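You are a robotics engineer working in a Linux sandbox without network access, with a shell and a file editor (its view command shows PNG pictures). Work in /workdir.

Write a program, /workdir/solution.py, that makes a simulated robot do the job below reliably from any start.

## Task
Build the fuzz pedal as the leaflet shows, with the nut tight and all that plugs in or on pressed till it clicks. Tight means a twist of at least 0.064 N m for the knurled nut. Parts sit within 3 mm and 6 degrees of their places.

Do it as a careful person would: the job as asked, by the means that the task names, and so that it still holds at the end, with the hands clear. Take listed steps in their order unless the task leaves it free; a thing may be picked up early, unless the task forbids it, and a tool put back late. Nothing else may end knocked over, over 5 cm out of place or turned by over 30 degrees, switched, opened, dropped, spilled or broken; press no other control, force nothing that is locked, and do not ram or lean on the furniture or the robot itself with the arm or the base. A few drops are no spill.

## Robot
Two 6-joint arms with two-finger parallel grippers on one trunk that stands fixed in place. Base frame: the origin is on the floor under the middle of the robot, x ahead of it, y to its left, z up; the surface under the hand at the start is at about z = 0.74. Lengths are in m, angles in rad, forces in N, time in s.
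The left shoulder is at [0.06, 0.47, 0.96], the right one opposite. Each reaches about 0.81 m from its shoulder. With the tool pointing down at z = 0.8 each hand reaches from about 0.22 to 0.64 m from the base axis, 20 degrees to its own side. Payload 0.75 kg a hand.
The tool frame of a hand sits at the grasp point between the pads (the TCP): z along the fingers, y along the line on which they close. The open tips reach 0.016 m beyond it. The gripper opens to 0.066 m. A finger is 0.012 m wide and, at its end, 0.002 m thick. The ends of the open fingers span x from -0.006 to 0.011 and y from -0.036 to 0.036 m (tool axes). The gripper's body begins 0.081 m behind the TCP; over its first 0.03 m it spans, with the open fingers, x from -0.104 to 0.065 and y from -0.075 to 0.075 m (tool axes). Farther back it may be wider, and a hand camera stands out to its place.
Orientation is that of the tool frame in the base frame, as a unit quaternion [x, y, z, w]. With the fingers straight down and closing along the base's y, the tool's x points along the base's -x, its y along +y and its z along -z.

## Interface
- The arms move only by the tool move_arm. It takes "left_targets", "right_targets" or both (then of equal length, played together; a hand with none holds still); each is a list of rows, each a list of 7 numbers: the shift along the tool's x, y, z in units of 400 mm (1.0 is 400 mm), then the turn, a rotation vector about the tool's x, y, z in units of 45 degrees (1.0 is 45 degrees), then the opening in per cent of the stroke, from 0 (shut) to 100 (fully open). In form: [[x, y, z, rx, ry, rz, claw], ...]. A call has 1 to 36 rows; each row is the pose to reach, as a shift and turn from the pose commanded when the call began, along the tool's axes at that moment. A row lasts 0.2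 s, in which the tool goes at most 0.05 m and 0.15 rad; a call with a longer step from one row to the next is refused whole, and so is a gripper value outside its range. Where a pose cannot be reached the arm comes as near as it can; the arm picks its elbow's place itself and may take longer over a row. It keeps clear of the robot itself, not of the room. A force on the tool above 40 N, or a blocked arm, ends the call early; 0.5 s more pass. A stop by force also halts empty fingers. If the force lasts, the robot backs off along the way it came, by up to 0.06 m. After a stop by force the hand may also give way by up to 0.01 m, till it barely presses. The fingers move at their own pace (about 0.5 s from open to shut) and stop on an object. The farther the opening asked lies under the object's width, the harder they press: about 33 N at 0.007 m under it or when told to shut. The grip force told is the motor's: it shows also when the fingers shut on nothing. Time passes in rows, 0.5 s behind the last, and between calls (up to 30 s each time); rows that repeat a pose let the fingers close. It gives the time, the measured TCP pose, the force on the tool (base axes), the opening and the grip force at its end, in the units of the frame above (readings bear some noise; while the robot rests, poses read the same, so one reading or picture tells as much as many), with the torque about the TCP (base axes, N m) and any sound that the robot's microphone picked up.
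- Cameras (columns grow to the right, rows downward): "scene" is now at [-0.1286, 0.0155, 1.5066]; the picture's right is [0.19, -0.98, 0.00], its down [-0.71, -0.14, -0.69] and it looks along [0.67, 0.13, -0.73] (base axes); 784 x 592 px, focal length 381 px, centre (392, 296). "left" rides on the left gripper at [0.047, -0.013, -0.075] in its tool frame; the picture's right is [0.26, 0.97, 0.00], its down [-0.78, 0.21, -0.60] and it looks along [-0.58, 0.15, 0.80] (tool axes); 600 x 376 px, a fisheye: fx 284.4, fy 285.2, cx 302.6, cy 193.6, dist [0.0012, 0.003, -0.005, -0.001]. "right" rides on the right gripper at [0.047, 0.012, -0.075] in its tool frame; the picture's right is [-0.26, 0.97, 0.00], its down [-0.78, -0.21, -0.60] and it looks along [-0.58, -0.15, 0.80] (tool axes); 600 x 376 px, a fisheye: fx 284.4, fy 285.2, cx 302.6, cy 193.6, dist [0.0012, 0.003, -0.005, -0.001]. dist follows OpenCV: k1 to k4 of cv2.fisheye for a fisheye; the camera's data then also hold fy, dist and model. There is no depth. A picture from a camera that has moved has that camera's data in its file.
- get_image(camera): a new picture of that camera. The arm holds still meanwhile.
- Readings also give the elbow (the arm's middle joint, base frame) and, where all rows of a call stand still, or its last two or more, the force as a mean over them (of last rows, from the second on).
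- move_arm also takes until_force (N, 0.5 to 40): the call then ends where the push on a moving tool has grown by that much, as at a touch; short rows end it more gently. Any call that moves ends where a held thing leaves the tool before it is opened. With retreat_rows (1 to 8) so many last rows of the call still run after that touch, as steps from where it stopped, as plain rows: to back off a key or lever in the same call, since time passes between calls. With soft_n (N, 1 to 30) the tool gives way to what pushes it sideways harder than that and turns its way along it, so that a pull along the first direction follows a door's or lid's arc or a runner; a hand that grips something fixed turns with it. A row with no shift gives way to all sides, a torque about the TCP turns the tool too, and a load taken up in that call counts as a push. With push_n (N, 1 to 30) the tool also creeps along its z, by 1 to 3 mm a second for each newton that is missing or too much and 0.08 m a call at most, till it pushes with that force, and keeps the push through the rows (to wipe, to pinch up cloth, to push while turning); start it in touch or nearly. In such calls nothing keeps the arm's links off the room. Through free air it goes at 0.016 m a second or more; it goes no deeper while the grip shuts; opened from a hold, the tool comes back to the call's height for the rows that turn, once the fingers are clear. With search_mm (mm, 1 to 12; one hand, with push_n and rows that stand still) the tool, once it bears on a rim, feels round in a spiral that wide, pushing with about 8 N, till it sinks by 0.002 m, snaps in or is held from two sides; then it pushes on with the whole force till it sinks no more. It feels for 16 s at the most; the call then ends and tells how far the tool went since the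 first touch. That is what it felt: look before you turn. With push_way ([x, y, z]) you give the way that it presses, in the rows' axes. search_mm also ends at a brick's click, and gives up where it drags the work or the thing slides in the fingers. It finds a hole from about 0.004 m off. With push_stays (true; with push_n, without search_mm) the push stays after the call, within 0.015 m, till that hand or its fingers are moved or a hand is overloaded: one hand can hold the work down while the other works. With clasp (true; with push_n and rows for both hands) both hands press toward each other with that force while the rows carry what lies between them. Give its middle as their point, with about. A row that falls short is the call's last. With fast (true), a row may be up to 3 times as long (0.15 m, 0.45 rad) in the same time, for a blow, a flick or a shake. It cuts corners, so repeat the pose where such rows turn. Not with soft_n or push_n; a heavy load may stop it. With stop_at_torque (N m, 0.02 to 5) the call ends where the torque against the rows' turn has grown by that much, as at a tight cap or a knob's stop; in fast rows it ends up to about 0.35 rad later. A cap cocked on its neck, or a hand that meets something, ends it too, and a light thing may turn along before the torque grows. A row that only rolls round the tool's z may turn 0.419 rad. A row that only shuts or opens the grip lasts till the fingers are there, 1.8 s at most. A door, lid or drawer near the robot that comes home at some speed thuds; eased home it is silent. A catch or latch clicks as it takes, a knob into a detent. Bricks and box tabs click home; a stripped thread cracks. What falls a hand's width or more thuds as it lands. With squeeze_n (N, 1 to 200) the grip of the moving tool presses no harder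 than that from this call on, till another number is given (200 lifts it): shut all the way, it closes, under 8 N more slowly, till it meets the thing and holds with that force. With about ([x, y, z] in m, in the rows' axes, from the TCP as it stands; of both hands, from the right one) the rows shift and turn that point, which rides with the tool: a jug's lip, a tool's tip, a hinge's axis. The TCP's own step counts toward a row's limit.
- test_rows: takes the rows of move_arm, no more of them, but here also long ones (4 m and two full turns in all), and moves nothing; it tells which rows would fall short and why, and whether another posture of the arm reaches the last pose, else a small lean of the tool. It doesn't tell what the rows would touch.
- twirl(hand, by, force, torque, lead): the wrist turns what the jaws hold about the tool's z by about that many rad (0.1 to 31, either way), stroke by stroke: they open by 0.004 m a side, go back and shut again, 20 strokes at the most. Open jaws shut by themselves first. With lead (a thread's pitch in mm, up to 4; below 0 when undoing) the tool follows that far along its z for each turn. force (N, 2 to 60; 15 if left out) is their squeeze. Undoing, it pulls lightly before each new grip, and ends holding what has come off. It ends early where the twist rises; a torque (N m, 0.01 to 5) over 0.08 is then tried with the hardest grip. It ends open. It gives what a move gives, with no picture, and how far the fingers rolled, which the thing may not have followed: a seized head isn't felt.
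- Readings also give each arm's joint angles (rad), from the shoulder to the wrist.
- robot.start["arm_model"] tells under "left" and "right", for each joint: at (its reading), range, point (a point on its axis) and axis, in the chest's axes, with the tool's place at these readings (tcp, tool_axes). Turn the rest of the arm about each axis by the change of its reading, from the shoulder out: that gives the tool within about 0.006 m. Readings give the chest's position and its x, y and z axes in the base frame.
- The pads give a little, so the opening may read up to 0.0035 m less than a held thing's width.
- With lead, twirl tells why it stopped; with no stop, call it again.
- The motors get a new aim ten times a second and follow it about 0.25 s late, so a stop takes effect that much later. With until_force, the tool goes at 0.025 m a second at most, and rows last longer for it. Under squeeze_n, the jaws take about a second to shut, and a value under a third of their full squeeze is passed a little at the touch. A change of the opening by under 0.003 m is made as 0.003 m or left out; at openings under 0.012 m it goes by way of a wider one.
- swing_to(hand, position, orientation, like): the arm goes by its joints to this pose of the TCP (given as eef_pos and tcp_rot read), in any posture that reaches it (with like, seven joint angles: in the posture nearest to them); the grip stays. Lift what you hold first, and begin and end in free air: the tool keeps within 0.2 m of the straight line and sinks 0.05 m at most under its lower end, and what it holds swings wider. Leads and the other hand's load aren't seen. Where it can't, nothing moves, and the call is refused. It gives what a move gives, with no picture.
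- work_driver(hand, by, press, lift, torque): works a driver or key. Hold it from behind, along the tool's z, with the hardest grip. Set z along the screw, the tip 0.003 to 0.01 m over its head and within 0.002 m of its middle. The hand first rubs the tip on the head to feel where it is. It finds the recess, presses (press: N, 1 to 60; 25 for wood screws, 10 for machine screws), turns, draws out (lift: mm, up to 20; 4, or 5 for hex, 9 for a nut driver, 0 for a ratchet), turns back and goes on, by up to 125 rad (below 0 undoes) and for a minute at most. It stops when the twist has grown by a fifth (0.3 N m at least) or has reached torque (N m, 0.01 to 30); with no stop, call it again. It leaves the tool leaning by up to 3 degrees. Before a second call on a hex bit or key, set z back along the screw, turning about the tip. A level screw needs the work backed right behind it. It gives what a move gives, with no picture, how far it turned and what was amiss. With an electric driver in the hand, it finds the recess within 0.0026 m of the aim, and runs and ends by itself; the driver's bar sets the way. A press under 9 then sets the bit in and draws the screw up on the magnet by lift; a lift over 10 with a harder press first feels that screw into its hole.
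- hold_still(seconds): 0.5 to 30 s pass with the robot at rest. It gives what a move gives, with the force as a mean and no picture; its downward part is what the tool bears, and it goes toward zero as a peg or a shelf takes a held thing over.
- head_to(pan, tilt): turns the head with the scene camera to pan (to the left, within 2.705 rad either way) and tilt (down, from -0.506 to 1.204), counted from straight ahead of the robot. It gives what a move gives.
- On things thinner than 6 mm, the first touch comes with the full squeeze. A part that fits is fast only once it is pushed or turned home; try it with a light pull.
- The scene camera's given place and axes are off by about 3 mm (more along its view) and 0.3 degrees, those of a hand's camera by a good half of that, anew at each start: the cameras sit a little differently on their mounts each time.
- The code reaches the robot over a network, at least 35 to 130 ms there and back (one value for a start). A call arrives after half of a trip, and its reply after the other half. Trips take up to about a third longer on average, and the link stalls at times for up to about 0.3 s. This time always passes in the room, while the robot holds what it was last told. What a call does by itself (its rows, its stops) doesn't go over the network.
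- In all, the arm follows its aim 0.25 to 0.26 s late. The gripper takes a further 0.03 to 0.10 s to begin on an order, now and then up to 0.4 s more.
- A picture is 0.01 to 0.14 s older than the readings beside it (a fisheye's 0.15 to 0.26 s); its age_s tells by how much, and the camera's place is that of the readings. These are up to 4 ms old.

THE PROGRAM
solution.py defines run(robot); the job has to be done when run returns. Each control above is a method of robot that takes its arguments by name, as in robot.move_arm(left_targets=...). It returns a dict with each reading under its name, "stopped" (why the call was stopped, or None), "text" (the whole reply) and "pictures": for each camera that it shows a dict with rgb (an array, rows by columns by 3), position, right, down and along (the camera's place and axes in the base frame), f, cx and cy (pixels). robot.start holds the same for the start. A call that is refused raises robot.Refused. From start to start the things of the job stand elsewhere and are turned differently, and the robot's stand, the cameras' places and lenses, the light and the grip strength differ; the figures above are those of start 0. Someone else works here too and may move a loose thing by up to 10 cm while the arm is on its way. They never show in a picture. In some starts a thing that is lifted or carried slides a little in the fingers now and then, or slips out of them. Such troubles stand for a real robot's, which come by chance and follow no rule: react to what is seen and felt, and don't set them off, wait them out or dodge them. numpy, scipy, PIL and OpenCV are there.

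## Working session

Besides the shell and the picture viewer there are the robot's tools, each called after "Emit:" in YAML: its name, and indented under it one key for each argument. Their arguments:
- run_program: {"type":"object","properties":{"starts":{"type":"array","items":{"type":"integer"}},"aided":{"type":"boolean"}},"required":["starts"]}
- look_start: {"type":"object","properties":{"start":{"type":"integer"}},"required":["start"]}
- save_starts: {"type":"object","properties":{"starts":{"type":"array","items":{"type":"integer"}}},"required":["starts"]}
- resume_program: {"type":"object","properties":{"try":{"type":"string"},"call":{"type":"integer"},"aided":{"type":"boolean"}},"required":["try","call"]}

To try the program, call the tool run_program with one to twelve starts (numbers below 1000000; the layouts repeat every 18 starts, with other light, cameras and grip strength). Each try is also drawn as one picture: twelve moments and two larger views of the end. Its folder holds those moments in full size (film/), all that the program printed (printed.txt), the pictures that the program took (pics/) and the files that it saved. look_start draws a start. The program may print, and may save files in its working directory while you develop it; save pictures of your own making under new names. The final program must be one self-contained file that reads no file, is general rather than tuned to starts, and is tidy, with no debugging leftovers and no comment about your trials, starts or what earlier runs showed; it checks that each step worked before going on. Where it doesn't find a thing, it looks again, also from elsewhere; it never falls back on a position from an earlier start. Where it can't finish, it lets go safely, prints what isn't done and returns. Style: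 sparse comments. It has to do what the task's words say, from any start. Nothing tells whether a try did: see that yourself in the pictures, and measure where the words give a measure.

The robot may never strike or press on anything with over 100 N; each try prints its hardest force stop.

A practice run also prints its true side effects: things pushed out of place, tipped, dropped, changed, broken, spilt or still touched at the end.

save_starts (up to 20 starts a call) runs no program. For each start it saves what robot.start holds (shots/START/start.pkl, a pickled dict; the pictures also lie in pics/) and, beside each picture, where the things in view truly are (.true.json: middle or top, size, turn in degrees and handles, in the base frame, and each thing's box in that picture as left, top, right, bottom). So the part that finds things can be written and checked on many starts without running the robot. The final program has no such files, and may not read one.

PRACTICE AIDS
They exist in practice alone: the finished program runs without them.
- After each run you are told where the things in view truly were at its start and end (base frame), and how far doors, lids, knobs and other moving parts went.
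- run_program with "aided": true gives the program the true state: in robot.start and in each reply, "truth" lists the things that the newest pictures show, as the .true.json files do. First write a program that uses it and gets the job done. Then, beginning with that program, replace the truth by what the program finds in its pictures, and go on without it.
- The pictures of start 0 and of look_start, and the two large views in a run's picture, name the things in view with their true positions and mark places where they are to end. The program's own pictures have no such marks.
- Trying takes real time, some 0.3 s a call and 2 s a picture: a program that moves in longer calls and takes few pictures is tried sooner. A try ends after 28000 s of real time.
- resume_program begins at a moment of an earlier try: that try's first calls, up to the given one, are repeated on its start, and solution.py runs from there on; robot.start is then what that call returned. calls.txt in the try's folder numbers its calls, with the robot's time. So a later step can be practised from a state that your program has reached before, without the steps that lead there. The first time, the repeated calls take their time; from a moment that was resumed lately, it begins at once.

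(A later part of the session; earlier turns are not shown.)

```bash
cd /workdir && ls src dev && wc src/* && cat src/a_geom.py src/b_model.py src/c_parts.py
```

```text
dev:
L.py
L2.py
ba.py
bl.npy
bl.py
bl2.py
build.sh
cal.py
cal0.pkl
cal1.pkl
cal2.py
cam.py
cover.py
d1.py
d2.py
d3.py
d4.py
d5.py
d6.py
dbg1.py
dbg2.py
e1.py
e2.py
e3.py
e4.py
e5.py
e6.py
e7.py
exp1.py
film.py
fing.py
fr.py
fr2.py
full.py
h2.py
h3.py
h4.py
harness.py
heights.py
ident.py
jk.py
k.py
kin.py
kn.py
lay.py
lg.sh
mkbench.py
notes.py
nutlib.py
p1.py
par.sh
pics.py
pl.py
pm.py
ptr.py
q.py
q2.py
raw.py
rect.py
rs.sh
sag.py
shape.py
sm.py
sol_048.py
stf.py
sub.py
t1.py
t2.py
t3.py
t4.py
t5.py
tplan.py
tr.py
ts.py
ts2.py
tsurvey.py
x1.py
x2.py
x3.py
x4.py
x5.py
x6.py
x7.py
x8.py
x9.py
xlib.py
yw.py
yw2.py
zoom.py

src:
a_geom.py
b_model.py
c_parts.py
d_vision.py
e_fit.py
f_arm.py
g_find.py
h_plan.py
i_moves.py
j_job.py
    91    280   1998 src/a_geom.py
   152    929   7031 src/b_model.py
   153   1243   9033 src/c_parts.py
   198   1411  11132 src/d_vision.py
    97    576   4522 src/e_fit.py
   237   1304  11049 src/f_arm.py
   300   2009  16160 src/g_find.py
   111    597   5369 src/h_plan.py
   276   2040  16036 src/i_moves.py
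   547   2974  26799 src/j_job.py
  2162  13363 109129 total
"""Builds the fuzz pedal with two arms, steering by models of the parts fitted to the camera pictures."""
import copy
import itertools
import re
from contextlib import contextmanager, suppress
from functools import cache, cached_property
from math import atan2, cos, hypot, pi, sin

import cv2
import numpy as np
from scipy import ndimage
from scipy.spatial import ConvexHull
from scipy.spatial.transform import Rotation

MM = 1e-3
DEG = pi / 180
TABLE = 0.74
UP = np.array([0.0, 0.0, 1.0])
HANDS = ("left", "right")


# ---------------------------------------------------------------- geometry

def unit(v):
    v = np.asarray(v, float)
    return v / (np.linalg.norm(v, axis=-1, keepdims=True) + 1e-12)


def rot(v):
    return cv2.Rodrigues(np.array(v, float))[0]


def rotvec(R):
    return Rotation.from_matrix(R).as_rotvec()


def rot_x(a):
    return np.array([[1, 0, 0], [0, cos(a), -sin(a)], [0, sin(a), cos(a)]])


def rot_y(a):
    return np.array([[cos(a), 0, sin(a)], [0, 1, 0], [-sin(a), 0, cos(a)]])


def rot_z(a):
    return np.array([[cos(a), -sin(a), 0], [sin(a), cos(a), 0], [0, 0, 1]])


def pose(p=(0, 0, 0), R=np.eye(3)):
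    T = np.eye(4)
    T[:3, :3], T[:3, 3] = R, p
    return T


def inv(T):
    return pose(-T[:3, :3].T @ T[:3, 3], T[:3, :3].T)


def apply(T, points):
    return np.asarray(points) @ T[:3, :3].T + T[:3, 3]


def nudge(T, d):
    """T shifted by d[:3] and turned by d[3:] about its own origin, in the parent's axes."""
    return pose(T[:3, 3] + d[:3], rot(d[3:]) @ T[:3, :3])


def offset(T, ref):
    """The nudge that takes ref to T."""
    return np.r_[T[:3, 3] - ref[:3, 3], rotvec(T[:3, :3] @ ref[:3, :3].T)]


def raised(T, dz):
    return nudge(T, np.array([0, 0, dz, 0, 0, 0]))


def heading(v):
    return np.arctan2(v[1], v[0])


def wrap(a):
    return (a + pi) % (2 * pi) - pi


def ramp(x, low, high):
    return np.clip((x - low) / (high - low), 0, 1)


def angle_between(a, b):
    return np.arccos(np.clip(unit(a) @ unit(b), -1, 1))


# ---------------------------------------------------------------- solid models (mm)

PALETTE = {
    "table": (130, 130, 130), "finger": (28, 26, 24), "black": (38, 38, 40), "white": (200, 197, 188),
    "steel": (140, 138, 136), "plate": (120, 118, 116), "hole": (60, 60, 60), "red": (160, 42, 36),
    "yellow": (180, 140, 35), "blue": (47, 73, 155), "purple": (95, 55, 135), "green": (35, 140, 60),
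    "board": (45, 100, 58), "gold": (165, 125, 55), "brass": (160, 115, 35), "orange": (205, 100, 40),
    "teal": (32, 85, 122), "cream": (175, 165, 140), "wood": (165, 125, 80), "gap": (110, 110, 110)}
COLOURS = list(PALETTE)


class Prism:
    """A convex solid between two polygons; trust weighs its outline in fits."""

    def __init__(self, low, high, colour, trust=1.0, creases=False, rounding=0.0):
        n = len(low)
        self.colour, self.trust, self.creases, self.rounding = colour, trust, creases, rounding * MM
        self.points = np.vstack([low, high]) * MM
        faces = [[i, (i + 1) % n, (i + 1) % n + n, i + n] for i in range(n)] + [range(n), range(n, 2 * n)]
        self.centre = self.points.mean(0)
        self.radius = np.linalg.norm(self.points - self.centre, axis=1).max()
        planes = []
        for face in faces:
            ring = self.points[list(face)]
            middle = ring.mean(0)
            normal = unit(np.cross(ring - middle, np.roll(ring, -1, 0) - middle).sum(0) / MM ** 2)
            normal *= np.sign(normal @ (middle - self.centre))
            planes.append([*normal, normal @ middle])
        self.planes = np.array(planes)
        self.edges = np.array([e for i in range(n) for e in (
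            (i, (i + 1) % n, i, n), (i + n, (i + 1) % n + n, i, n + 1), (i, i + n, i, (i - 1) % n))])

    def moved(self, T):
        low, high = np.split(apply(T, self.points) / MM, 2)
        return Prism(low, high, self.colour, self.trust, self.creases, self.rounding / MM)


def box(x, y, z0, z1, wx, wy, colour, **kw):
    ring = np.array([[-1, -1], [1, -1], [1, 1], [-1, 1]]) * [wx / 2, wy / 2] + [x, y]
    return Prism(np.c_[ring, [z0] * 4], np.c_[ring, [z1] * 4], colour, **kw)


def disc(x, y, z0, z1, width, colour, top=None, sides=20, turn=np.eye(3), **kw):
    a = np.arange(sides) * 2 * pi / sides
    ring = np.c_[np.cos(a), np.sin(a)] / (1 + np.cos(pi / sides))
    return Prism(np.c_[ring * width + [x, y], [z0] * sides] @ turn.T,
                 np.c_[ring * (top or width) + [x, y], [z1] * sides] @ turn.T, colour, **kw)


def frame(x, y, z0, z1, wx, wy, wall, rim, colour):
    """Four walls that narrow on the inside from wall to rim."""
    def side(k, width, z):
        a, b = (wy / 2, wx / 2) if k % 2 else (wx / 2, wy / 2)
        return np.array([[a, -b, z], [a, b, z], [a - width, b - width, z], [a - width, width - b, z]]) @ rot_z(k * pi / 2).T + [x, y, 0]

    return [Prism(side(k, wall, z0), side(k, rim, z1), colour) for k in range(4)]


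class Model:
    """A set of prisms, packed for ray casting and for sampling its edges."""

    def __init__(self, prisms):
        self.prisms = prisms
        first = np.cumsum([0] + [len(p.points) for p in prisms])
        self.points = np.vstack([p.points for p in prisms])
        self.edges = np.vstack([p.edges[:, :2] + k for p, k in zip(prisms, first)])
        self.normals = np.vstack([p.planes[p.edges[:, 2:], :3] for p in prisms])
        self.owner = np.concatenate([[i] * len(p.edges) for i, p in enumerate(prisms)])
        most = max(len(p.planes) for p in prisms)
        self.planes = np.array([np.resize(p.planes, (most, 4)) for p in prisms])
        self.centres = np.array([p.centre for p in prisms])
        self.radii = np.array([p.radius for p in prisms])
        self.colours = np.array([COLOURS.index(p.colour) for p in prisms])
        self.trust = np.array([p.trust for p in prisms])
        self.creases = np.array([p.creases for p in prisms])
        self.rounding = np.array([p.rounding for p in prisms])
        self.low, self.high = self.points.min(0), self.points.max(0)
        self.centre = (self.low + self.high) / 2
        self.radius = np.linalg.norm(self.points - self.centre, axis=1).max()

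    @cached_property
    def lattice(self):
        """Points that fill the model's bounding box."""
        axes = [np.linspace(a, b, int((b - a) / 0.012) + 2) for a, b in zip(self.low, self.high)]
        return np.stack(np.meshgrid(*axes), -1).reshape(-1, 3)

    def cast(self, origin, rays):
        """Depth and prism index (-1: none) of each ray's first hit."""
        depth, index = np.full(len(rays), np.inf), np.full(len(rays), -1)
        to = self.centres - origin
        ray, k = np.nonzero((to ** 2).sum(1) - np.maximum(rays @ to.T, 0) ** 2 < self.radii ** 2)
        if len(ray):
            gap = (self.planes[..., 3] - self.planes[..., :3] @ origin)[k]
            slope = np.einsum("nkj,nj->nk", self.planes[k, :, :3], rays[ray])
            t = gap / np.where(slope == 0, 1e-12, slope)
            enter, leave = np.where(slope < 0, t, 0).max(1), np.where(slope >= 0, t, np.inf).min(1)
            hit = np.nonzero(enter < leave)[0]
            hit = hit[np.argsort(-enter[hit])]
            depth[ray[hit]], index[ray[hit]] = enter[hit], k[hit]
        return depth, index

    def distance(self, points):
        """How far each point lies outside the model; never more than it truly does."""
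        return (np.einsum("kfj,nj->nkf", self.planes[..., :3], points) - self.planes[..., 3]).max(2).min(1)


class Placed:
    def shift(self, step):
        self.T = nudge(self.T, step)


class Body(Placed):
    """A model at a pose."""

    def __init__(self, name, model, T):
        self.name, self.model, self.T, self.traced = name, model, T, None

    @property
    def centre(self):
        return apply(self.T, self.model.centre)

    def at(self, T):
        return Body(self.name, self.model, T)

    @property
    def points(self):
        return apply(self.T, self.model.points)

    def gap_to(self, points):
        """How far points lie beside what it covers of the table."""
        if self.traced is not self.T:
            self.traced, self.sides = self.T, ConvexHull(self.points[:, :2]).equations
        return (points[..., :2] @ self.sides[:, :2].T + self.sides[:, 2]).max(-1)

    def distance(self, points):
        return self.model.distance(apply(inv(self.T), points))


def cast(bodies, origin, rays):
    """Depth, body index and prism index of each ray's first hit."""
    depth, which, prism = np.full(len(rays), np.inf), np.full(len(rays), -1), np.full(len(rays), -1)
    for i, body in enumerate(bodies):
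        to = body.centre - origin
        near = np.nonzero(to @ to - np.maximum(rays @ to, 0) ** 2 < body.model.radius ** 2)[0]
        if len(near):
            d, k = body.model.cast(apply(inv(body.T), origin), rays[near] @ body.T[:3, :3])
            nearer = d < depth[near]
            near = near[nearer]
            depth[near], which[near], prism[near] = d[nearer], i, k[nearer]
    return depth, which, prism



# ---------------------------------------------------------------- the kit (mm; +y is the pedal's knob end)

SOLID = dict(creases=True, rounding=0.4)
BOARD_Y, BOARD_Z, COVER_Z = 15.5, 14.0, 5.0
SOCKETS = {"red pot": (-13.5, 38.5, 20.8, 20.8), "yellow pot": (13.5, 38.5, 20.8, 20.8),
           "blue pot": (0, 14.5, 20.8, 20.8), "white jack": (-14.5, -9.5, 22.8, 19.8),
           "black jack": (14.5, -9.5, 22.8, 19.8), "switch": (0, -37.5, 21.8, 21.8),
           "transistor 1": (-18.5, -37.5, 14.8, 14.8), "transistor 2": (18.5, -37.5, 14.8, 14.8)}
UPRIGHT, UPSIDE_DOWN = np.eye(3), rot_x(pi)


class Hold:
    """Where fingers may pinch a part: along one of its axes or any way round (None), tips by depths under centre.

    play is by how many degrees the part may sit askew between them.
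    """

    def __init__(self, centre, axis, width, depths, merit=0.0, play=1.0):
        self.centre, self.axis, self.width = np.array(centre) * MM, axis, width * MM
        self.depths, self.merit, self.play = np.array(depths) * MM, merit, play


class Part:
    """A kind of part: its model, its holds, its place on the base, and the ways it can lie on the table.

    area is that of its key colour in mm2; turns counts its equivalent turns about its axis (0: round);
    it is let go drop mm over its place, and meets what takes it entry mm over that.
    """

    def __init__(self, prisms, key, area, holds, place=(0, 0, 0), entry=0.0, yaw=0.0, turns=1, rests=(UPRIGHT,),
                 drop=0.0, clicks=True):
        self.model, self.key, self.area, self.holds, self.turns, self.rests = Model(prisms), key, area, holds, turns, rests
        self.place, self.entry, self.drop, self.clicks = pose(np.array(place) * MM, rot_z(yaw)), entry * MM, drop * MM, clicks


def base_prisms():
    posts = [(s * 20, y) for s in (-1, 1) for y in (61.1, 30, -30.2)] + [(0, 6), (0, -22)]
    return ([box(0, 0, 0, 4.7, 60, 146, "plate", trust=0), box(0, 0, 4.7, COVER_Z, 60, 146, "steel", trust=0.4),
             box(0, 0, COVER_Z, 8, 53.8, 140.2, "plate", trust=0.3)] +
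            frame(0, -54.8, 8, 12.4, 52.6, 30.5, 1.8, 1.5, "black") +
            [disc(y, -x, 8, BOARD_Z, 7.2, "brass", sides=6, turn=rot_z(pi / 2)) for x, y in posts] +
            [disc(s * 20, 30, BOARD_Z, 19.6, 3.9, "brass", top=3.4, sides=8) for s in (-1, 1)] +
            [box(25.1, -54.8 + s * 6.4, 8, 20, 0.8, 5.8, "brass", trust=0.5) for s in (-1, 1)])


def board_prisms():
    colours = {"switch": "purple", "transistor": "gold"}
    prisms = [box(0, 0, 0, 2, 52, 105, "board")]
    for name, (x, y, wx, wy) in SOCKETS.items():
        prisms += frame(x, y, 2, 5.8, wx, wy, 2.25, 1.5, colours.get(name.split()[0], name.split()[0]))
    return prisms + [disc(s * 20, 14.5, 2, 2.05, 4.8, "hole", sides=10, trust=0.5) for s in (-1, 1)]


def cover_prisms():
    holes = [(-13.5, 54, 8), (13.5, 54, 8), (0, 30, 8), (0, -22, 12.5)]
    return [box(0, 0, 0, 30, 60, 146, "orange", **SOLID)] + [disc(x, y, 30, 30.05, w, "hole") for x, y, w in holes]


def make_kit():
    def socket(name, z=BOARD_Z + 2):
        return SOCKETS[name][0], SOCKETS[name][1] + BOARD_Y, z

    def ring(z0, z1, width, colour, **kw):
        return [disc(0, 0, z0, z1, width, colour, **kw), disc(0, 0, z1, z1 + 0.05, 12.5, "gap")]

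    def square(z, width, depths, **kw):
        return [Hold((0, 0, z), axis, width, depths, **kw) for axis in (0, 1)]

    def lengthwise(length, depth):
        return [Hold((0, 0, length / 2), 2, length, [depth, depth - 2.5], -1)]

    on_side, on_face = rot_y(pi / 2), (rot_x(pi / 2), rot_x(-pi / 2))
    kit = {
        "base": Part(base_prisms(), "brass", 40,
                     [Hold((0, -3, 3.5), 0, 60, [2.5]), Hold((0, -8, 11), 1, 35.8, [2], -0.3)]),
        "battery": Part([box(-4.85, 0, 0, 17, 35.3, 26, "teal", **SOLID), box(17.65, 0, 0, 17, 9.7, 26, "cream", **SOLID)] +
                        [box(24, s * 6.4, 5.5, 11.5, 3, 6, "steel", trust=0) for s in (-1, 1)], "teal", 900,
                        [Hold((0, 0, 11), 1, 26, [5.5, 3]), Hold((1.5, 0, 8.5), 0, 48, [3], -1)],
                        (-1.5, -54.8, 8), 4.4, rests=(UPRIGHT, *on_face)),
        "board": Part(board_prisms(), "board", 3000,
                      [Hold((0, y, 1), 0, 52, [3.5], -abs(y) / 30) for y in (0, 14, -9)] + [Hold((0, -7, 3), 0, 52, [2], -1.5)],
                      (0, BOARD_Y, BOARD_Z), 6),
        "switch": Part([box(0, 0, 0, 15, 17, 17, "purple", **SOLID), disc(0, 0, 15, 28.5, 11.6, "steel", trust=0.3),
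                        disc(0, 0, 28.5, 34.5, 7, "steel", trust=0, sides=8), disc(0, 0, 34.5, 41, 9.4, "steel", trust=0.3)],
                       "purple", 380, square(8.5, 17, [5.5, 3.5, 1.5]) + lengthwise(41, 4), socket("switch"), 3.8, turns=4,
                       rests=(rot_y(98 * DEG), UPRIGHT)),
        "cover": Part(cover_prisms(), "orange", 9000, [Hold((0, y, 22), 0, 60, [8], -abs(y) / 40) for y in (0, -20, 20)],
                      (0, 0, COVER_Z), 26, clicks=False),
        "washer": Part(ring(0, 1.6, 22, "white"), "white", 240,
                       [Hold((0, 0, 0.8), None, 22, [depth], merit) for depth, merit in ((4, 0), (0.3, -3))],
                       socket("switch", COVER_Z + 30), 18, turns=0, drop=4.5, clicks=False),
        "nut": Part(ring(0, 8, 20.6, "black"), "black", 280, [Hold((0, 0, 4.5), None, 20.6, [3])],
                    socket("switch", COVER_Z + 33), 9.5, turns=0, rests=(UPRIGHT, on_side), drop=9.5, clicks=False),
        "cap": Part([disc(0, 0, 0, 10.6, 21, "green"), disc(0, 0, 10.6, 12.1, 21, "green", top=18.8, creases=True)],
                    "green", 380, [Hold((0, 0, 7), None, 21, [4])], socket("switch", 51), 6, turns=0, rests=(UPRIGHT, on_side))}
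    for name in ("transistor 1", "transistor 2"):
        kit[name] = Part([box(0, 0, 0, 5.6, 10, 10, "gold", **SOLID), disc(0, 0, 5.6, 14, 8.8, "brass", sides=16, rounding=0.6)],
                         "gold", 150, square(5.5, 10, [4, 3]) + square(8.5, 8.8, [2], play=4) + lengthwise(14, 3),
                         socket(name), 3.8, turns=4, rests=(rot_y(93 * DEG), UPRIGHT, UPSIDE_DOWN))
    for colour, yaw in (("white", pi), ("black", 0)):
        kit[f"{colour} jack"] = Part(
            [box(0, 0, 0, 15, 18, 15, colour, **SOLID), disc(-7.5, 0, 9, 12.2, 7.6, "steel", turn=on_side, sides=10, trust=0.3)],
            colour, 320, [Hold((0, 0, 8), 1, 15, [5, 3, 1]), Hold((1.6, 0, 8), 0, 21.2, [5], -1)], socket(f"{colour} jack"), 3.8, yaw,
            rests=(UPRIGHT, rot_y(-pi / 2)))
    for colour in ("blue", "yellow", "red"):
        kit[f"{colour} pot"] = Part(
            [box(0, 0, 0, 14, 16, 16, colour, **SOLID), disc(0, 0, 14, 20, 7.2, "steel", sides=12, trust=0.3),
             disc(0, 0, 20, 34, 6.2, "steel", sides=12, trust=0.3)],
            colour, 340, square(8, 16, [5, 3, 1]) + lengthwise(34, 5), socket(f"{colour} pot"), 3.8, turns=4,
            rests=(on_side, UPRIGHT))
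        kit[f"{colour} knob"] = Part(
            [disc(0, 0, 0, 15.2, 18.6, colour, top=16.9), disc(0, 0, 15.2, 16, 16.9, colour, top=15.4)],
            colour, 340, [Hold((0, 0, 9), None, 18.2, [7, 5, 3])], socket(f"{colour} pot", 37), 13, rests=(UPRIGHT, rot_y(93 * DEG)))
    return kit


KIT = make_kit()
STANDS = {"washer": Model([box(0, 0, -13, -10, 36, 36, "wood", trust=0.5), box(0, 0, -10, 0, 8, 28, "wood", creases=True)]),
          "board": Model([box(0, 0, -13, -10, 66, 119, "wood", trust=0.3), box(0, 0, -10, 0, 36, 111, "gap", trust=0)])}
ON_STAND = {name: Part(KIT[name].model.prisms + stand.prisms, KIT[name].key, KIT[name].area, [], turns=KIT[name].turns or 2)
            for name, stand in STANDS.items()}


def grid(*axes):
    return np.stack(np.meshgrid(*axes), -1).reshape(-1, len(axes))


# What tells a part's turn where its outline does not: points on it, how they stand out, and the turns to try.
MARKS = {"knob": (grid([0], np.linspace(2.5, 6.5, 9), [16]) * MM, lambda look: -np.hypot(look[:, 0], look[:, 1]), 120),
         "jack": (grid([12], np.linspace(-5, 5, 15), [11]) * MM, lambda look: np.abs(np.diff(look[:, 2])) - 0.055, 2),
         "washer": (np.vstack([grid([-4, 4], np.linspace(-13, 13, 14), [-2, -5, -8]),
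                               grid([-3, 0, 3], [-14, 14], [-2, -5, -8])]) * MM, lambda look: -look[:, 2], 4)}


def finger_model(s):
    def section(x0, x1, y0, y1, z):
        return np.array([[x0, s * y0, z], [x1, s * y0, z], [x1, s * y1, z], [x0, s * y1, z]])

    a = np.arange(12) * pi / 6
    knuckle = np.c_[19.5 + 10 * np.cos(a), 0 * a, -53 + 10 * np.sin(a)]
    return Model([Prism(section(-1.7, 8.2, -0.1, 1.45, 16.6), section(-23, 20.2, 5.8, 28, -43.5), "finger"),
                  Prism(knuckle + [0, s * 6, 0], knuckle + [0, s * 25, 0], "finger", trust=0),
                  box(3, s * 17, -90, -43, 46, 22, "finger", trust=0)])


FINGERS = {s: finger_model(s) for s in (-1, 1)}
FINGERTIP = np.array([3.25, 0, 16.6]) * MM


def fingers(gap):
    return [Body(f"finger {s}", model, pose([0, s * gap / 2, 0])) for s, model in FINGERS.items()]
```

```bash
cd /workdir && cat src/j_job.py | head -420
```

```text
# ---------------------------------------------------------------- the job

SURVEY = np.array([[0.68, -0.24, 2.46, -0.05, 1.03, -0.6], [0.18, 0.27, 1.83, -0.13, 1.07, -1.58],
                   [0.39, 0.67, 1.13, -0.19, 1.12, -2.69], [0.76, 0.27, 1.83, -0.13, 1.05, -1.79],
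                   [0.97, 0.37, 1.74, 0.02, 0.98, -0.61], [0.9, 0.56, 1.41, -0.3, 1.11, -0.14],
                   [0.74, 0.71, 1.24, -0.06, 0.97, -0.02], [0.77, 0.7, 1.22, 0.3, 1.29, 0.74],
                   [0.59, 0.92, 0.73, -0.02, 1.43, 0.07], [0.31, 0.47, 1.51, 0.04, 1.28, 0.03],
                   [0.56, 0.39, 1.63, 0.13, 1.09, 1.56], [0.65, 0.17, 1.98, 0.02, 0.88, 2.73],
                   [0.17, 0.55, 1.34, 0.03, 0.96, 2.77]])
PARKED = np.array([-0.15, 0.0, 2.0, 0.0, 1.14, 0.0])
HOVER, NUT_STROKE = 0.04, 1.5 * pi


class Job:
    def __init__(self, robot):
        readings, self.sounds = dict(robot.start), []
        self.arms = [Arm(robot, hand, readings, self.sounds) for hand in HANDS]
        self.bench, self.active, self.move, self.troubled = Bench(), None, None, False
        self.planner = Planner(self.bench, self.arms)
        self.fitted, self.sure, self.excused = [], False, 0
        self.turned, self.twists, self.tight = 0.0, [], False

    @property
    def pedal(self):
        return self.bench.bodies["base"]

    @property
    def unlatched(self):
        """How many fitted parts are not clicked in, going by the snaps and pops heard."""
        clicked = self.sounds.count("snap") - self.sounds.count("pop") + self.excused
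        return sum(KIT[name].clicks for name in self.fitted) - clicked

    def use(self, arm):
        """Only one hand at a time is over the table."""
        if self.active not in (None, arm):
            self.bench.travel(self.active, self.active.forward(PARKED))
        self.active = arm

    def survey(self):
        for arm in self.arms:
            self.bench.travel(arm, arm.forward(PARKED))
        views = []
        for arm in self.arms:
            self.use(arm)
            own = []
            for q in SURVEY:
                self.bench.travel(arm, arm.forward(q))
                own.append(arm.look())
            arm.balance = balance_colours(own)
            arm.refresh(own[0])
            arm.mount = fit_mount(own)
            views += [arm.view(view.picture, view.read, view.gap) for view in own]
        found = find_kit(views)
        print({n: round(float(s), 2) for n, (s, b) in found.items()})  #D
        for name in KIT:
            score, body = found.get(name, (0, None))
            if score > 0.45:
                self.bench.bodies[name] = body
            else:
                self.bench.missing[name] = body.centre if body else np.array([0.42, 0, TABLE])
        for body in self.bench.others():
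            self.bench.adopt(body, views)
        self.bench.mark_out()

    def peer(self, place, earlier=()):
        """A close view of a place, or None if no hand gets there."""
        arm, T = self.planner.viewpoint(place, earlier, self.active)
        if arm:
            self.use(arm)
            arm.opening = STROKE
            self.bench.travel(arm, T)
            return arm.look()

    def search(self, name):
        """Looks for a part where it was last known to be, then ever farther off."""
        last, views = self.bench.missing[name] * [1, 1, 0] + [0, 0, TABLE], []
        places = grid(np.arange(0.24, 0.62, 0.09), np.arange(-0.36, 0.37, 0.09), [TABLE])
        places = sorted(places[self.bench.outside(places) < 0.06], key=lambda place: np.linalg.norm(place - last))
        scene = [body for body in self.bench.others() if not body.name.startswith(name)]
        for place in [last, last] + places:
            views += filter(None, [self.peer(place, views)])
            score, body = find_parts(views[-6:], {name: self.planner.parts[name]}, scene).get(name, (0, None))
            if body: note("search", views[-1], [body], scene, score, np.r_[body.centre - last, 0, 0, 0])  #D
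            if len(views) > 1 and score > max(0.52 - 0.025 * len(views), 0.3):
                return self.bench.adopt(body, views)
        raise Stuck(f"the {name} cannot be found")

    def holding(self, arm):
        return abs(arm.gap - self.move.width) < 3 * MM

    def back_off(self):
        """After trouble: the hand clear of everything, and empty."""
        arm = self.active
        if arm.load and self.holding(arm):
            arm.line(raised(arm.tool, 0.02), learn=0)
            self.move.goal = self.move.body.T
            self.put_down(self.move)
        elif arm.load:
            self.bench.lose(arm.load.at(arm.tool @ arm.load.T))
            arm.load = None
        else:
            arm.line(raised(arm.tool, 0.03), learn=0)

    def locate(self, body, view):
        """Corrects the pose of a body on the table from a close view."""
        part, scene = self.planner.parts[body.name], self.bench.others(body.name)
        trial, centre = body.at(body.T), body.centre
        shift = best_shift([Outline(view, trial, scene)], 14)
        trial.shift(np.r_[view.on_level(view.project(centre) + shift, centre[2]) - centre, 0, 0, 0])
        support = fit_resting([view], trial, scene, (4, 2.5, 1.5))
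        score = max(support, (support + likeness([view], trial, part.key, scene)) / 2)
        if body.name.endswith("knob") and body.T[2, 2] > 0.9:
            trial.T = trial.T @ pose(R=rot_z(pointer_angle(view, trial)))
        if body.name.endswith("jack") and body.T[2, 2] > 0.9:
            turned = trial.at(trial.T)
            trial = turned if orient([view], turned, scene) > 0.01 else trial
        note("locate", view, [trial], scene, score, offset(trial.T, body.T))  #D
        if score < 0.3:
            self.bench.lose(body)
            raise Trouble(f"the {body.name} is not where it was")
        body.T = trial.T

    def inspect(self, arm, view):
        """Corrects the pose of the load in the hand; tells whether it still sits as it was gripped."""
        load, key = arm.load, self.planner.parts[arm.load.name].key
        tool, scene = view.T @ inv(arm.mount), self.bench.others(load.name)

        def trial(start, shift, turn):
            body = load.at(tool @ start)
            fit = Fit(scene).free(body, shift, turn, axes=tool[:3, :3]).see([view], [body]).solve((6, 4, 2.5, 1.5))
            return max(fit.support() - 0.1, (fit.support() + likeness([view], body, key, scene)) / 2), inv(tool) @ body.T

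        def strayed(T):
            before, now = (view.project(apply(tool @ P, load.model.points)) for P in (self.move.held, T))
            return np.linalg.norm(now - before, axis=1).mean() > 6

        score, T = trial(self.move.held, [0.8, 0.2, 1.5 if load.model.radius > 0.04 else 0.12], [0.3, 0.4, self.move.play])
        firm = not strayed(T)
        if score < 0.33 or not firm:
            slides = itertools.product((0, 3, -3, 6, -6), (0, 4), (0, 12, -12))
            starts = [pose(FINGERTIP + [x * MM, 0, z * MM], rot_y(turn * DEG)) @ pose(-FINGERTIP) @ self.move.held for x, z, turn in slides]
            other, slid = max((trial(start, [2, 0.3, 1.5], [1.5, 5, 3]) for start in starts), key=lambda result: result[0])
            print("   slid?", round(score, 2), round(other, 2), offset(slid, self.move.held) * np.repeat([1e3, 1 / DEG], 3))  #D
            firm = firm and not (strayed(slid) and other > score + 0.08 and (other > 0.4 or score < 0.2))
            if not firm or other > score + 0.15:
                score, T = other, slid
        note(f"inspect {firm}", view, [load.at(tool @ T)], scene, score, offset(T, self.move.held))  #D
        if load.name.endswith("knob") and (tool @ T)[2, 2] > 0.9:
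            T = T @ pose(R=rot_z(pointer_angle(view, load.at(tool @ T))))
            print("      pointer", round(offset(T, self.move.held)[5] / DEG, 1))  #D
        load.T = T
        return firm

    def take(self, move):
        arm, body, self.move = move.arm, move.body, move
        self.use(arm)
        arm.opening = move.width + move.spare
        self.bench.travel(arm, raised(body.T @ move.grasp, HOVER))
        self.locate(body, arm.look())
        T = body.T @ move.grasp
        turned = np.linalg.norm(offset(T, arm.tool)[3:]) > 25 * DEG
        if turned or arm.leeway(T) < -0.03 or self.bench.clearance(T, arm.opening, body.name, ground=False) < 0.3:
            raise Trouble(f"the {body.name} needs another grasp")
        arm.line(raised(T, 0.018))
        if body.name in STANDS:
            arm.descend(T, np.array([9, 5, 2]) * MM)
        tips = apply(T, hull(move.width))[:, 2].min() - TABLE
        goal = raised(T, -1.5 * MM * (tips < 1.2 * MM))
        arm.line(goal, learn=0)
        miss = arm.miss(T)
        if miss[2] > -4 * MM and not (-1 * MM < miss[2] < 2 * MM and hypot(*miss[:2]) < 2.5 * MM):
            print("TRIM", miss * 1e3)  #D
            arm.line(nudge(goal, np.r_[miss * [0.5, 0.5, 1], 0, 0, 0]), learn=0)
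        print("take", arm.hand, body.name, "miss", arm.miss(T) * 1e3, "tilt", round(angle_between(T[:3, 2], -UP) / DEG))  #D
        if arm.miss(T)[2] > -4 * MM:
            arm.grip(0)
        print("gap", arm.gap, move.width, arm.reading("grip_force"), "miss", arm.miss(T) * 1e3)  #D
        if arm.opening or not 0.6 * move.width < arm.gap < move.width + 3 * MM:
            arm.grip(move.width + move.spare)
            self.bench.lose(body)
            raise Trouble(f"the {body.name} is not in the fingers")
        held, move.width = inv(arm.tool) @ body.T, arm.gap + 1 * MM
        held[1, 3] = inv(move.grasp)[1, 3]
        move.held = pose(held[:3, 3], inv(move.grasp)[:3, :3])
        arm.load = body.at(move.held)
        del self.bench.bodies[body.name]
        arm.line(raised(arm.tool, 0.02))
        if not self.inspect(arm, arm.look()) and angle_between(arm.load.T[:3, 2], move.held[:3, 2]) < 4 * DEG:
            move.held = pose(arm.load.T[:3, 3], move.held[:3, :3])

    def let_go(self, move):
        """Opens as far as there is room, and farther if the fingers still bear on something."""
        arm = move.arm
        body, arm.load = arm.load.at(arm.tool @ arm.load.T), None
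        room = {spare: min(self.bench.clearance(arm.tool, move.width + spare, None, False), 1) for spare in (10 * MM, 7 * MM, LET_GO)}
        arm.relax()
        arm.grip(move.width + max(room, key=lambda spare: room[spare] + 10 * spare))
        for _ in range(3):
            if arm.reading("grip_force") > 3:
                arm.grip(arm.opening + 4 * MM)
        print("let go", arm.gap, arm.reading("grip_force"))  #D
        return body

    def put_down(self, move):
        arm = move.arm
        level = arm.load.at(move.goal).points[:, 2].min()

        def landing():
            T = move.goal @ inv(arm.load.T)
            if arm.leeway(T) < -0.02 or self.bench.clearance(T, move.width, None, ground=False) < 0 or \
                    angle_between(T[:3, 2], (move.goal @ move.grasp)[:3, 2]) > 10 * DEG:
                T = move.goal @ move.grasp
            return raised(T, max(level - apply(T, arm.load.points)[:, 2].min(), TABLE - apply(T, hull(move.width))[:, 2].min()))

        self.bench.travel(arm, raised(landing(), 0.012))
        self.inspect(arm, arm.look())
        T = landing()
        arm.line(raised(T, -1.5 * MM), stride=0.006, learn=0)
        print("put", arm.miss(T) * 1e3, arm.reading("ft_force"), "tilt", round(angle_between(T[:3, 2], -UP) / DEG))  #D
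        body = settled(self.let_go(move))
        body.T = raised(body.T, level - body.points[:, 2].min())
        self.bench.bodies[body.name] = body
        arm.line(raised(arm.tool, 0.02))

    def sight(self, arm, views):
        """Corrects the pedal's pose from close views."""
        pedal = self.pedal.at(self.pedal.T)
        for view in views if arm.load else ():
            view.others = [arm.load.at(view.T @ inv(arm.mount) @ arm.load.T)]
        flat = pose([*pedal.T[:2, 3], TABLE], rot_z(heading(pedal.T[:, 0])))
        fit = Fit(self.bench.others("base")).see(views, [pedal]).free(pedal, [3, 3, 1], [0.5, 0.5, 2], mean=flat).solve((6, 4, 2.5, 1.5))
        note("sight", views[-1], [pedal], self.bench.others("base"), fit.support(), offset(pedal.T, self.pedal.T))  #D
        if fit.support() < 0.2:
            self.bench.lose(self.pedal)
            raise Trouble("the pedal is not where it was")
        self.pedal.T = pedal.T

    def sight_aside(self, arm, T):
        """Sights the pedal from both sides of a tool pose at which the load hides it."""
        views = []
        for side in (1, -1):
            aside = nudge(T, np.r_[self.pedal.T[:3, 0] * side * 0.07, 0, 0, 0])
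            if arm.leeway(aside) > 0:
                self.bench.travel(arm, aside)
                views.append(arm.look())
        self.sight(arm, views)

    def aim(self, arm, place):
        """The tool pose that brings the load to its place, by a new picture."""
        view = arm.look()
        if not self.inspect(arm, view):
            raise Trouble(f"the {arm.load.name} has slid in the fingers")
        if arm.load.name != "cover":
            self.sight(arm, [view])
        print("      load on pedal", offset(inv(self.pedal.T) @ arm.tool @ arm.load.T, place) * np.repeat([1e3, 1 / DEG], 3))  #D
        return self.pedal.T @ place @ inv(arm.load.T)

    def enter(self, arm, place, entry):
        """Lowers the load into its place from just above; gives the tool's goal, and whether it got past the rim."""
        if arm.load.name == "cover":
            self.sight_aside(arm, raised(self.pedal.T @ place @ inv(arm.load.T), 0.065))
            self.bench.travel(arm, raised(self.pedal.T @ place @ inv(arm.load.T), 0.065))
        else:
            self.bench.travel(arm, raised(self.pedal.T @ place @ inv(arm.load.T), entry + 0.016))
        for _ in range(3):
            arm.line(raised(self.aim(arm, place), entry + 0.009), 0.005)
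            T = self.aim(arm, place)
            if arm.descend(T, entry + np.array([6.5, 4, 2]) * MM) < 1.4 * MM:
                break
            print("AGAIN", -arm.miss(T) * 1e3)  #D
            arm.line(raised(T, entry + 0.014))
        print("ABOVE", -arm.miss(T) * 1e3)  #D
        for height in np.linspace(entry, -1 * MM, int(entry / (4.5 * MM)) + 2)[1:]:
            arm.line(raised(T, height), 0.002, learn=0)
            print("ENTER", round(height * 1e3, 1), -arm.miss(T) * 1e3, arm.reading("ft_force"))  #D
            if -arm.miss(T)[2] > max(height + 3 * MM, 5.5 * MM):
                return T, False
        return T, True

    def wiggle(self, arm, T, entry):
        """Eases a load that bears on the rim of its place into it; tells whether it went in."""
        def sunk():
            return -arm.miss(T)[2] < max(min(start, entry) - 2 * MM, 3 * MM)

        start = -arm.miss(T)[2]
        if start > entry + 3 * MM:
            return False
        arm.press(2)
        if not sunk():
            arm.feel()
        print("FEEL", round(start * 1e3, 1), -arm.miss(T) * 1e3)  #D
        return sunk() and np.linalg.norm(arm.miss(T)[:2]) < 4 * MM

    def seat(self, arm, T, part, patient):
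        """Presses the load home; tells whether it may be let go. If patient, it has to have clicked for that."""
        if part.drop:
            return -arm.miss(T)[2] < 3 * MM
        snaps, heights = self.sounds.count("snap"), [-arm.miss(T)[2]]
        for force, highest in ((8, 1.0), (14, part.entry + 0.5 * MM), (20, 3.5 * MM), (26, 3.5 * MM)):
            if not -3 * MM < heights[-1] < highest or (self.unlatched < 0 if part.clicks else heights[-1] < 1.5 * MM):
                break
            arm.press(force)
            heights.append(-arm.miss(T)[2])
            print("PRESS", force, -arm.miss(T) * 1e3, arm.reading("ft_force"))  #D
        arm.press(3)
        if not part.clicks:
            return heights[-1] < 3 * MM
        inside = min(heights[:2]) < min(part.entry - 1.4 * MM, 3 * MM)
        return self.unlatched < 0 or inside and (self.sounds.count("snap") > snaps or heights[-1] < -3 * MM or not patient)

    def install(self, move):
        arm, name = move.arm, move.body.name
        part, place = KIT[name], inv(self.pedal.T) @ move.goal
        self.excused += min(self.unlatched, 0)
        for attempt in range(8):
            T, entered = self.enter(arm, place, part.entry)
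            if not entered and part.clicks and attempt % 2:
                entered = self.wiggle(arm, T, part.entry)
            if entered and self.seat(arm, T, part, attempt < 2):
                break
            arm.line(raised(T, part.entry + 0.014), 0.005, learn=0)
        else:
            raise Trouble(f"the {name} does not go in")
        self.fitted.append(name)
        self.sure = not part.clicks or self.unlatched <= 0
        body = self.let_go(move)
        if name.endswith("knob"):
            self.point(move, body)
        arm.line(raised(arm.tool, 0.03), learn=0)
        arm.grip(move.width + 0.025)
        if not part.clicks:
            self.sure = self.verify(arm, name)

    def point(self, move, knob):
        """Turns a knob that the open fingers are still round till its line points as on the leaflet."""
        arm, opening = move.arm, move.arm.opening
        for _ in range(3):
            view = arm.look()
            Fit(self.bench.others()).free(knob, 1.5, [1, 1, 0.1]).see([view], [knob]).solve((5, 3, 1.5))
            error = wrap(heading(knob.T[:, 0]) + pointer_angle(view, knob) - heading(self.pedal.T[:, 0]))
            note("point", view, [knob], self.bench.others(), 0, np.r_[0, 0, 0, 0, 0, error])  #D
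            if abs(error) < 2.5 * DEG:
                break
            arm.grip(0)
            arm.roll(np.clip(error, -0.5, 0.5), apply(inv(arm.tool), knob.centre))
            arm.relax()
            arm.grip(opening)

    def check(self, view, name, lift):
        """Looks at a part that should sit by lift over its place; gives how far over it it does, or None if it is not there."""
        part = KIT[name]
        body = Body(name, part.model, raised(self.pedal.T @ part.place, lift))
        if name != "cover":
            view.others = [body]
            self.sight(view.arm, [view])
            view.others, body.T = [], raised(self.pedal.T @ part.place, lift)
        scene = self.bench.others()
        fit = Fit(scene).free(body, [0.5, 0.5, 2], [1, 1, 2]).see([view], [body]).solve((5, 3, 1.5))
        off = offset(body.T, self.pedal.T @ part.place)
        note("check", view, [body], scene, fit.support(), off)  #D
        return off[2] if fit.support() > 0.2 else None

    def verify(self, arm, name):
        """Whether a part that does not click is seen in its place, from here or else from other sides."""
        views, lift = [arm.look()], 6 * MM * (name == "nut")
        while self.check(views[-1], name, lift) is None:
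            view = len(views) < 3 and self.peer(apply(self.pedal.T, KIT[name].place[:3, 3]), views)
            if not view:
                return False
            views.append(view)
        return True

    def push(self, name):
        """Presses on a fitted part with shut fingertips, if it can be got at."""
        spot = KIT["blue pot" if name == "board" else name].place[:3, 3] * [1, 1, 0]
        depth, prism = self.pedal.model.cast(spot + 0.1 * UP, -UP[None])
        if self.pedal.model.prisms[prism[0]].colour == "orange":
            return True
        spot = spot + (0.1 - depth[0]) * UP
        arm, turn = self.planner.fingertip(apply(self.pedal.T, spot))
        self.use(arm)
        arm.opening = 0.03
        self.bench.travel(arm, pose(apply(self.pedal.T, spot) + 0.025 * UP - turn @ FINGERTIP, turn))
        self.sight(arm, [arm.look()])
        T, arm.opening = pose(apply(self.pedal.T, spot) - turn @ FINGERTIP, turn), 0.0
        for _ in range(3):
            arm.line(raised(T, 0.012))
            if arm.descend(T, np.array([8, 5, 2, -1]) * MM) < 1.8 * MM:
                break
        for force in (8, 14, 20, 24):
            if self.unlatched > 0 and -arm.miss(T)[2] > -4 * MM:
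                arm.press(force)
                print("PUSH", name, force, -arm.miss(T) * 1e3, arm.reading("ft_force"))  #D
        arm.press(3)
        arm.line(raised(arm.tool, 0.025), learn=0)
        return True

    def mend(self, names):
        """Presses these parts in turn till all fitted parts are clicked in; tells whether they are."""
        for name in names:
            if self.unlatched > 0 and KIT[name].clicks:
                self.persist(f"pressing the {name}", lambda: self.push(name), 4)
        return self.unlatched <= 0

    def screw(self):
        """Gives the nut one stroke; tells whether the twist has risen to tight."""
        def grasp(height):
            tip = apply(self.pedal.T, KIT["nut"].place[:3, 3]) + height * UP
            q = arm.joints(pose(tip + FINGERTIP[2] * UP, DOWN))
            turn = arm.forward(np.r_[q[:5], -arm.side * NUT_STROKE / 2])[:3, :3]
            return pose(tip - turn @ FINGERTIP, turn)

        arm = self.planner.builder
        self.use(arm)
        arm.opening = 0.031
        self.bench.travel(arm, grasp(0.032))
        expected = max(6 * MM - self.turned / (2 * pi) * 0.9 * MM, 0)
        height = self.check(arm.look(), "nut", expected) or expected
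```

```bash
cd /workdir && cat src/j_job.py | tail -n +421
```

```text
        T = grasp(np.clip(height, 0, 6 * MM) + 2.5 * MM)
        arm.line(raised(T, 0.017))
        arm.descend(T, np.array([12, 8, 5, 2, 0]) * MM)
        arm.grip(0)
        print("NUT", round(self.turned / 2 / pi, 2), round(height * 1e3, 1), "gap", arm.gap, -arm.miss(T) * 1e3)  #D
        try:
            if abs(arm.gap - 0.0195) > 2.5 * MM:
                raise Trouble("the nut is not in the fingers")
            pivot = apply(inv(arm.tool) @ T, FINGERTIP) * [1, 0, 1]
            arm.press(7)
            angle, rises = 0.0, [0.0]
            while angle < NUT_STROKE - 0.05 and not self.tight:
                step = 1 if rises[-1] > 0.075 else 3 if rises[-1] > 0.045 else 7 if self.turned > 10 * pi else 70
                step = min(step * DEG, NUT_STROKE - angle)
                twist = arm.roll(step, pivot)
                angle, self.turned = angle + step, self.turned + step
                rises.append(twist - np.median(self.twists[:24] + [twist]))
                self.twists.append(twist)
                self.tight = any(len(rises) > n and np.mean(rises[-n:]) > least and min(rises[-n:]) > 0.04
                                 for n, least in ((4, 0.095), (14, 0.075)))
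            print("   twists", np.array(self.twists[-len(rises) + 1:]), -arm.miss(T) * 1e3, arm.gap)  #D
        finally:
            arm.relax()
            arm.grip(0.031)
        arm.line(raised(arm.tool, 0.025), learn=0)
        return self.tight

    def recover(self):
        if self.troubled:
            self.back_off()
            self.troubled = False
        for lost in list(self.bench.missing):
            self.search(lost)

    def persist(self, what, step, tries=12):
        """Repeats a step till it says that it is done, and recovers from trouble in between."""
        for _ in range(tries):
            try:
                self.recover()
                if step():
                    return
            except Trouble as trouble:
                print(f"Trouble with {what}: {trouble}")
                self.troubled = True
        raise Stuck(f"{what} keeps failing")

    def arrange(self):
        move = self.planner.workplace()
        if move:
            self.take(move)
            self.put_down(move)
        return not move or move.body.name == "base"

    def fit(self, name):
        """Makes one move toward fitting a part; tells whether that has fitted it."""
        body = self.bench.bodies[name]
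        move = self.planner.boldly(lambda: self.planner.fitting(body) or self.planner.staging(body)) or self.planner.clearing(body)
        if not move:
            self.bench.lose(body)
            raise Trouble(f"no hand can take the {name}")
        self.take(move)
        if not move.fits:
            self.put_down(move)
        elif self.bench.clearance(move.goal @ inv(move.arm.load.T), move.width, None, ground=False) < -1:
            raise Trouble(f"the {name} sits badly in the fingers")
        else:
            self.install(move)
        return move.fits

    def disown(self, name):
        """Counts a part that does not sit right as loose again."""
        self.fitted.remove(name)
        self.planner.assemble(self.fitted)
        body = self.bench.bodies[name] = Body(name, KIT[name].model, self.pedal.T @ KIT[name].place)
        if name.endswith("jack"):
            body.T = body.T @ pose(R=rot_z(pi))
        if not KIT[name].clicks:
            self.bench.lose(body)

    def add(self, name):
        """Fits a part, anew if it does not sit right, and sees to it that all is still clicked in."""
        for chances in (2, 1, 0):
            self.persist(f"fitting the {name}", lambda: name in self.fitted or self.fit(name))
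            if name == "nut" and self.sure:
                checkpoint(self, "nut on")  #D
                self.persist("tightening the nut", self.screw, 14)
            self.planner.assemble(self.fitted)
            if self.sure or KIT[name].clicks and self.mend([name] * 2):
                break
            if not chances:
                raise Stuck(f"the {name} does not sit right")
            print("DISOWN", name)  #D
            self.disown(name)
        nearest = sorted(reversed(self.fitted), key=lambda other: np.linalg.norm((KIT[other].place - KIT[name].place)[:2, 3]))
        nearest = [other for other in nearest if KIT[other].clicks]
        if not self.mend(nearest[:1] * 2 + nearest[1:] + nearest[:2]):
            print(f"A part near the {name} came loose and was not heard to click in again.")
            self.excused += self.unlatched

    def build(self):
        if not self.bench.bodies:  #D<
            self.survey()  #D>
            checkpoint(self, "survey")  #D
        if not self.fitted:  #D<
            self.persist("placing the base", self.arrange)  #D>
            checkpoint(self, "arranged")  #D
        for name in ORDER:
            if name in self.fitted and (name != "nut" or self.tight): continue  #D
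            print("=====", name)  #D
            self.add(name)
            checkpoint(self, name)  #D
            if name == LAST: break  #D

    def leave(self):
        self.troubled = bool(self.active and self.active.load) or self.troubled
        self.bench.missing.clear()
        self.persist("clearing the hands", lambda: self.use(None) is None, 3)


def run(robot):
    job = Job(robot)
    try:
        job.build()
    except (Stuck, Trouble) as problem:
        print(f"Not done: {problem}. Still to fit: {', '.join(name for name in ORDER if name not in job.fitted) or 'nothing'}.")
    job.leave()
    finish(job)  #D
```

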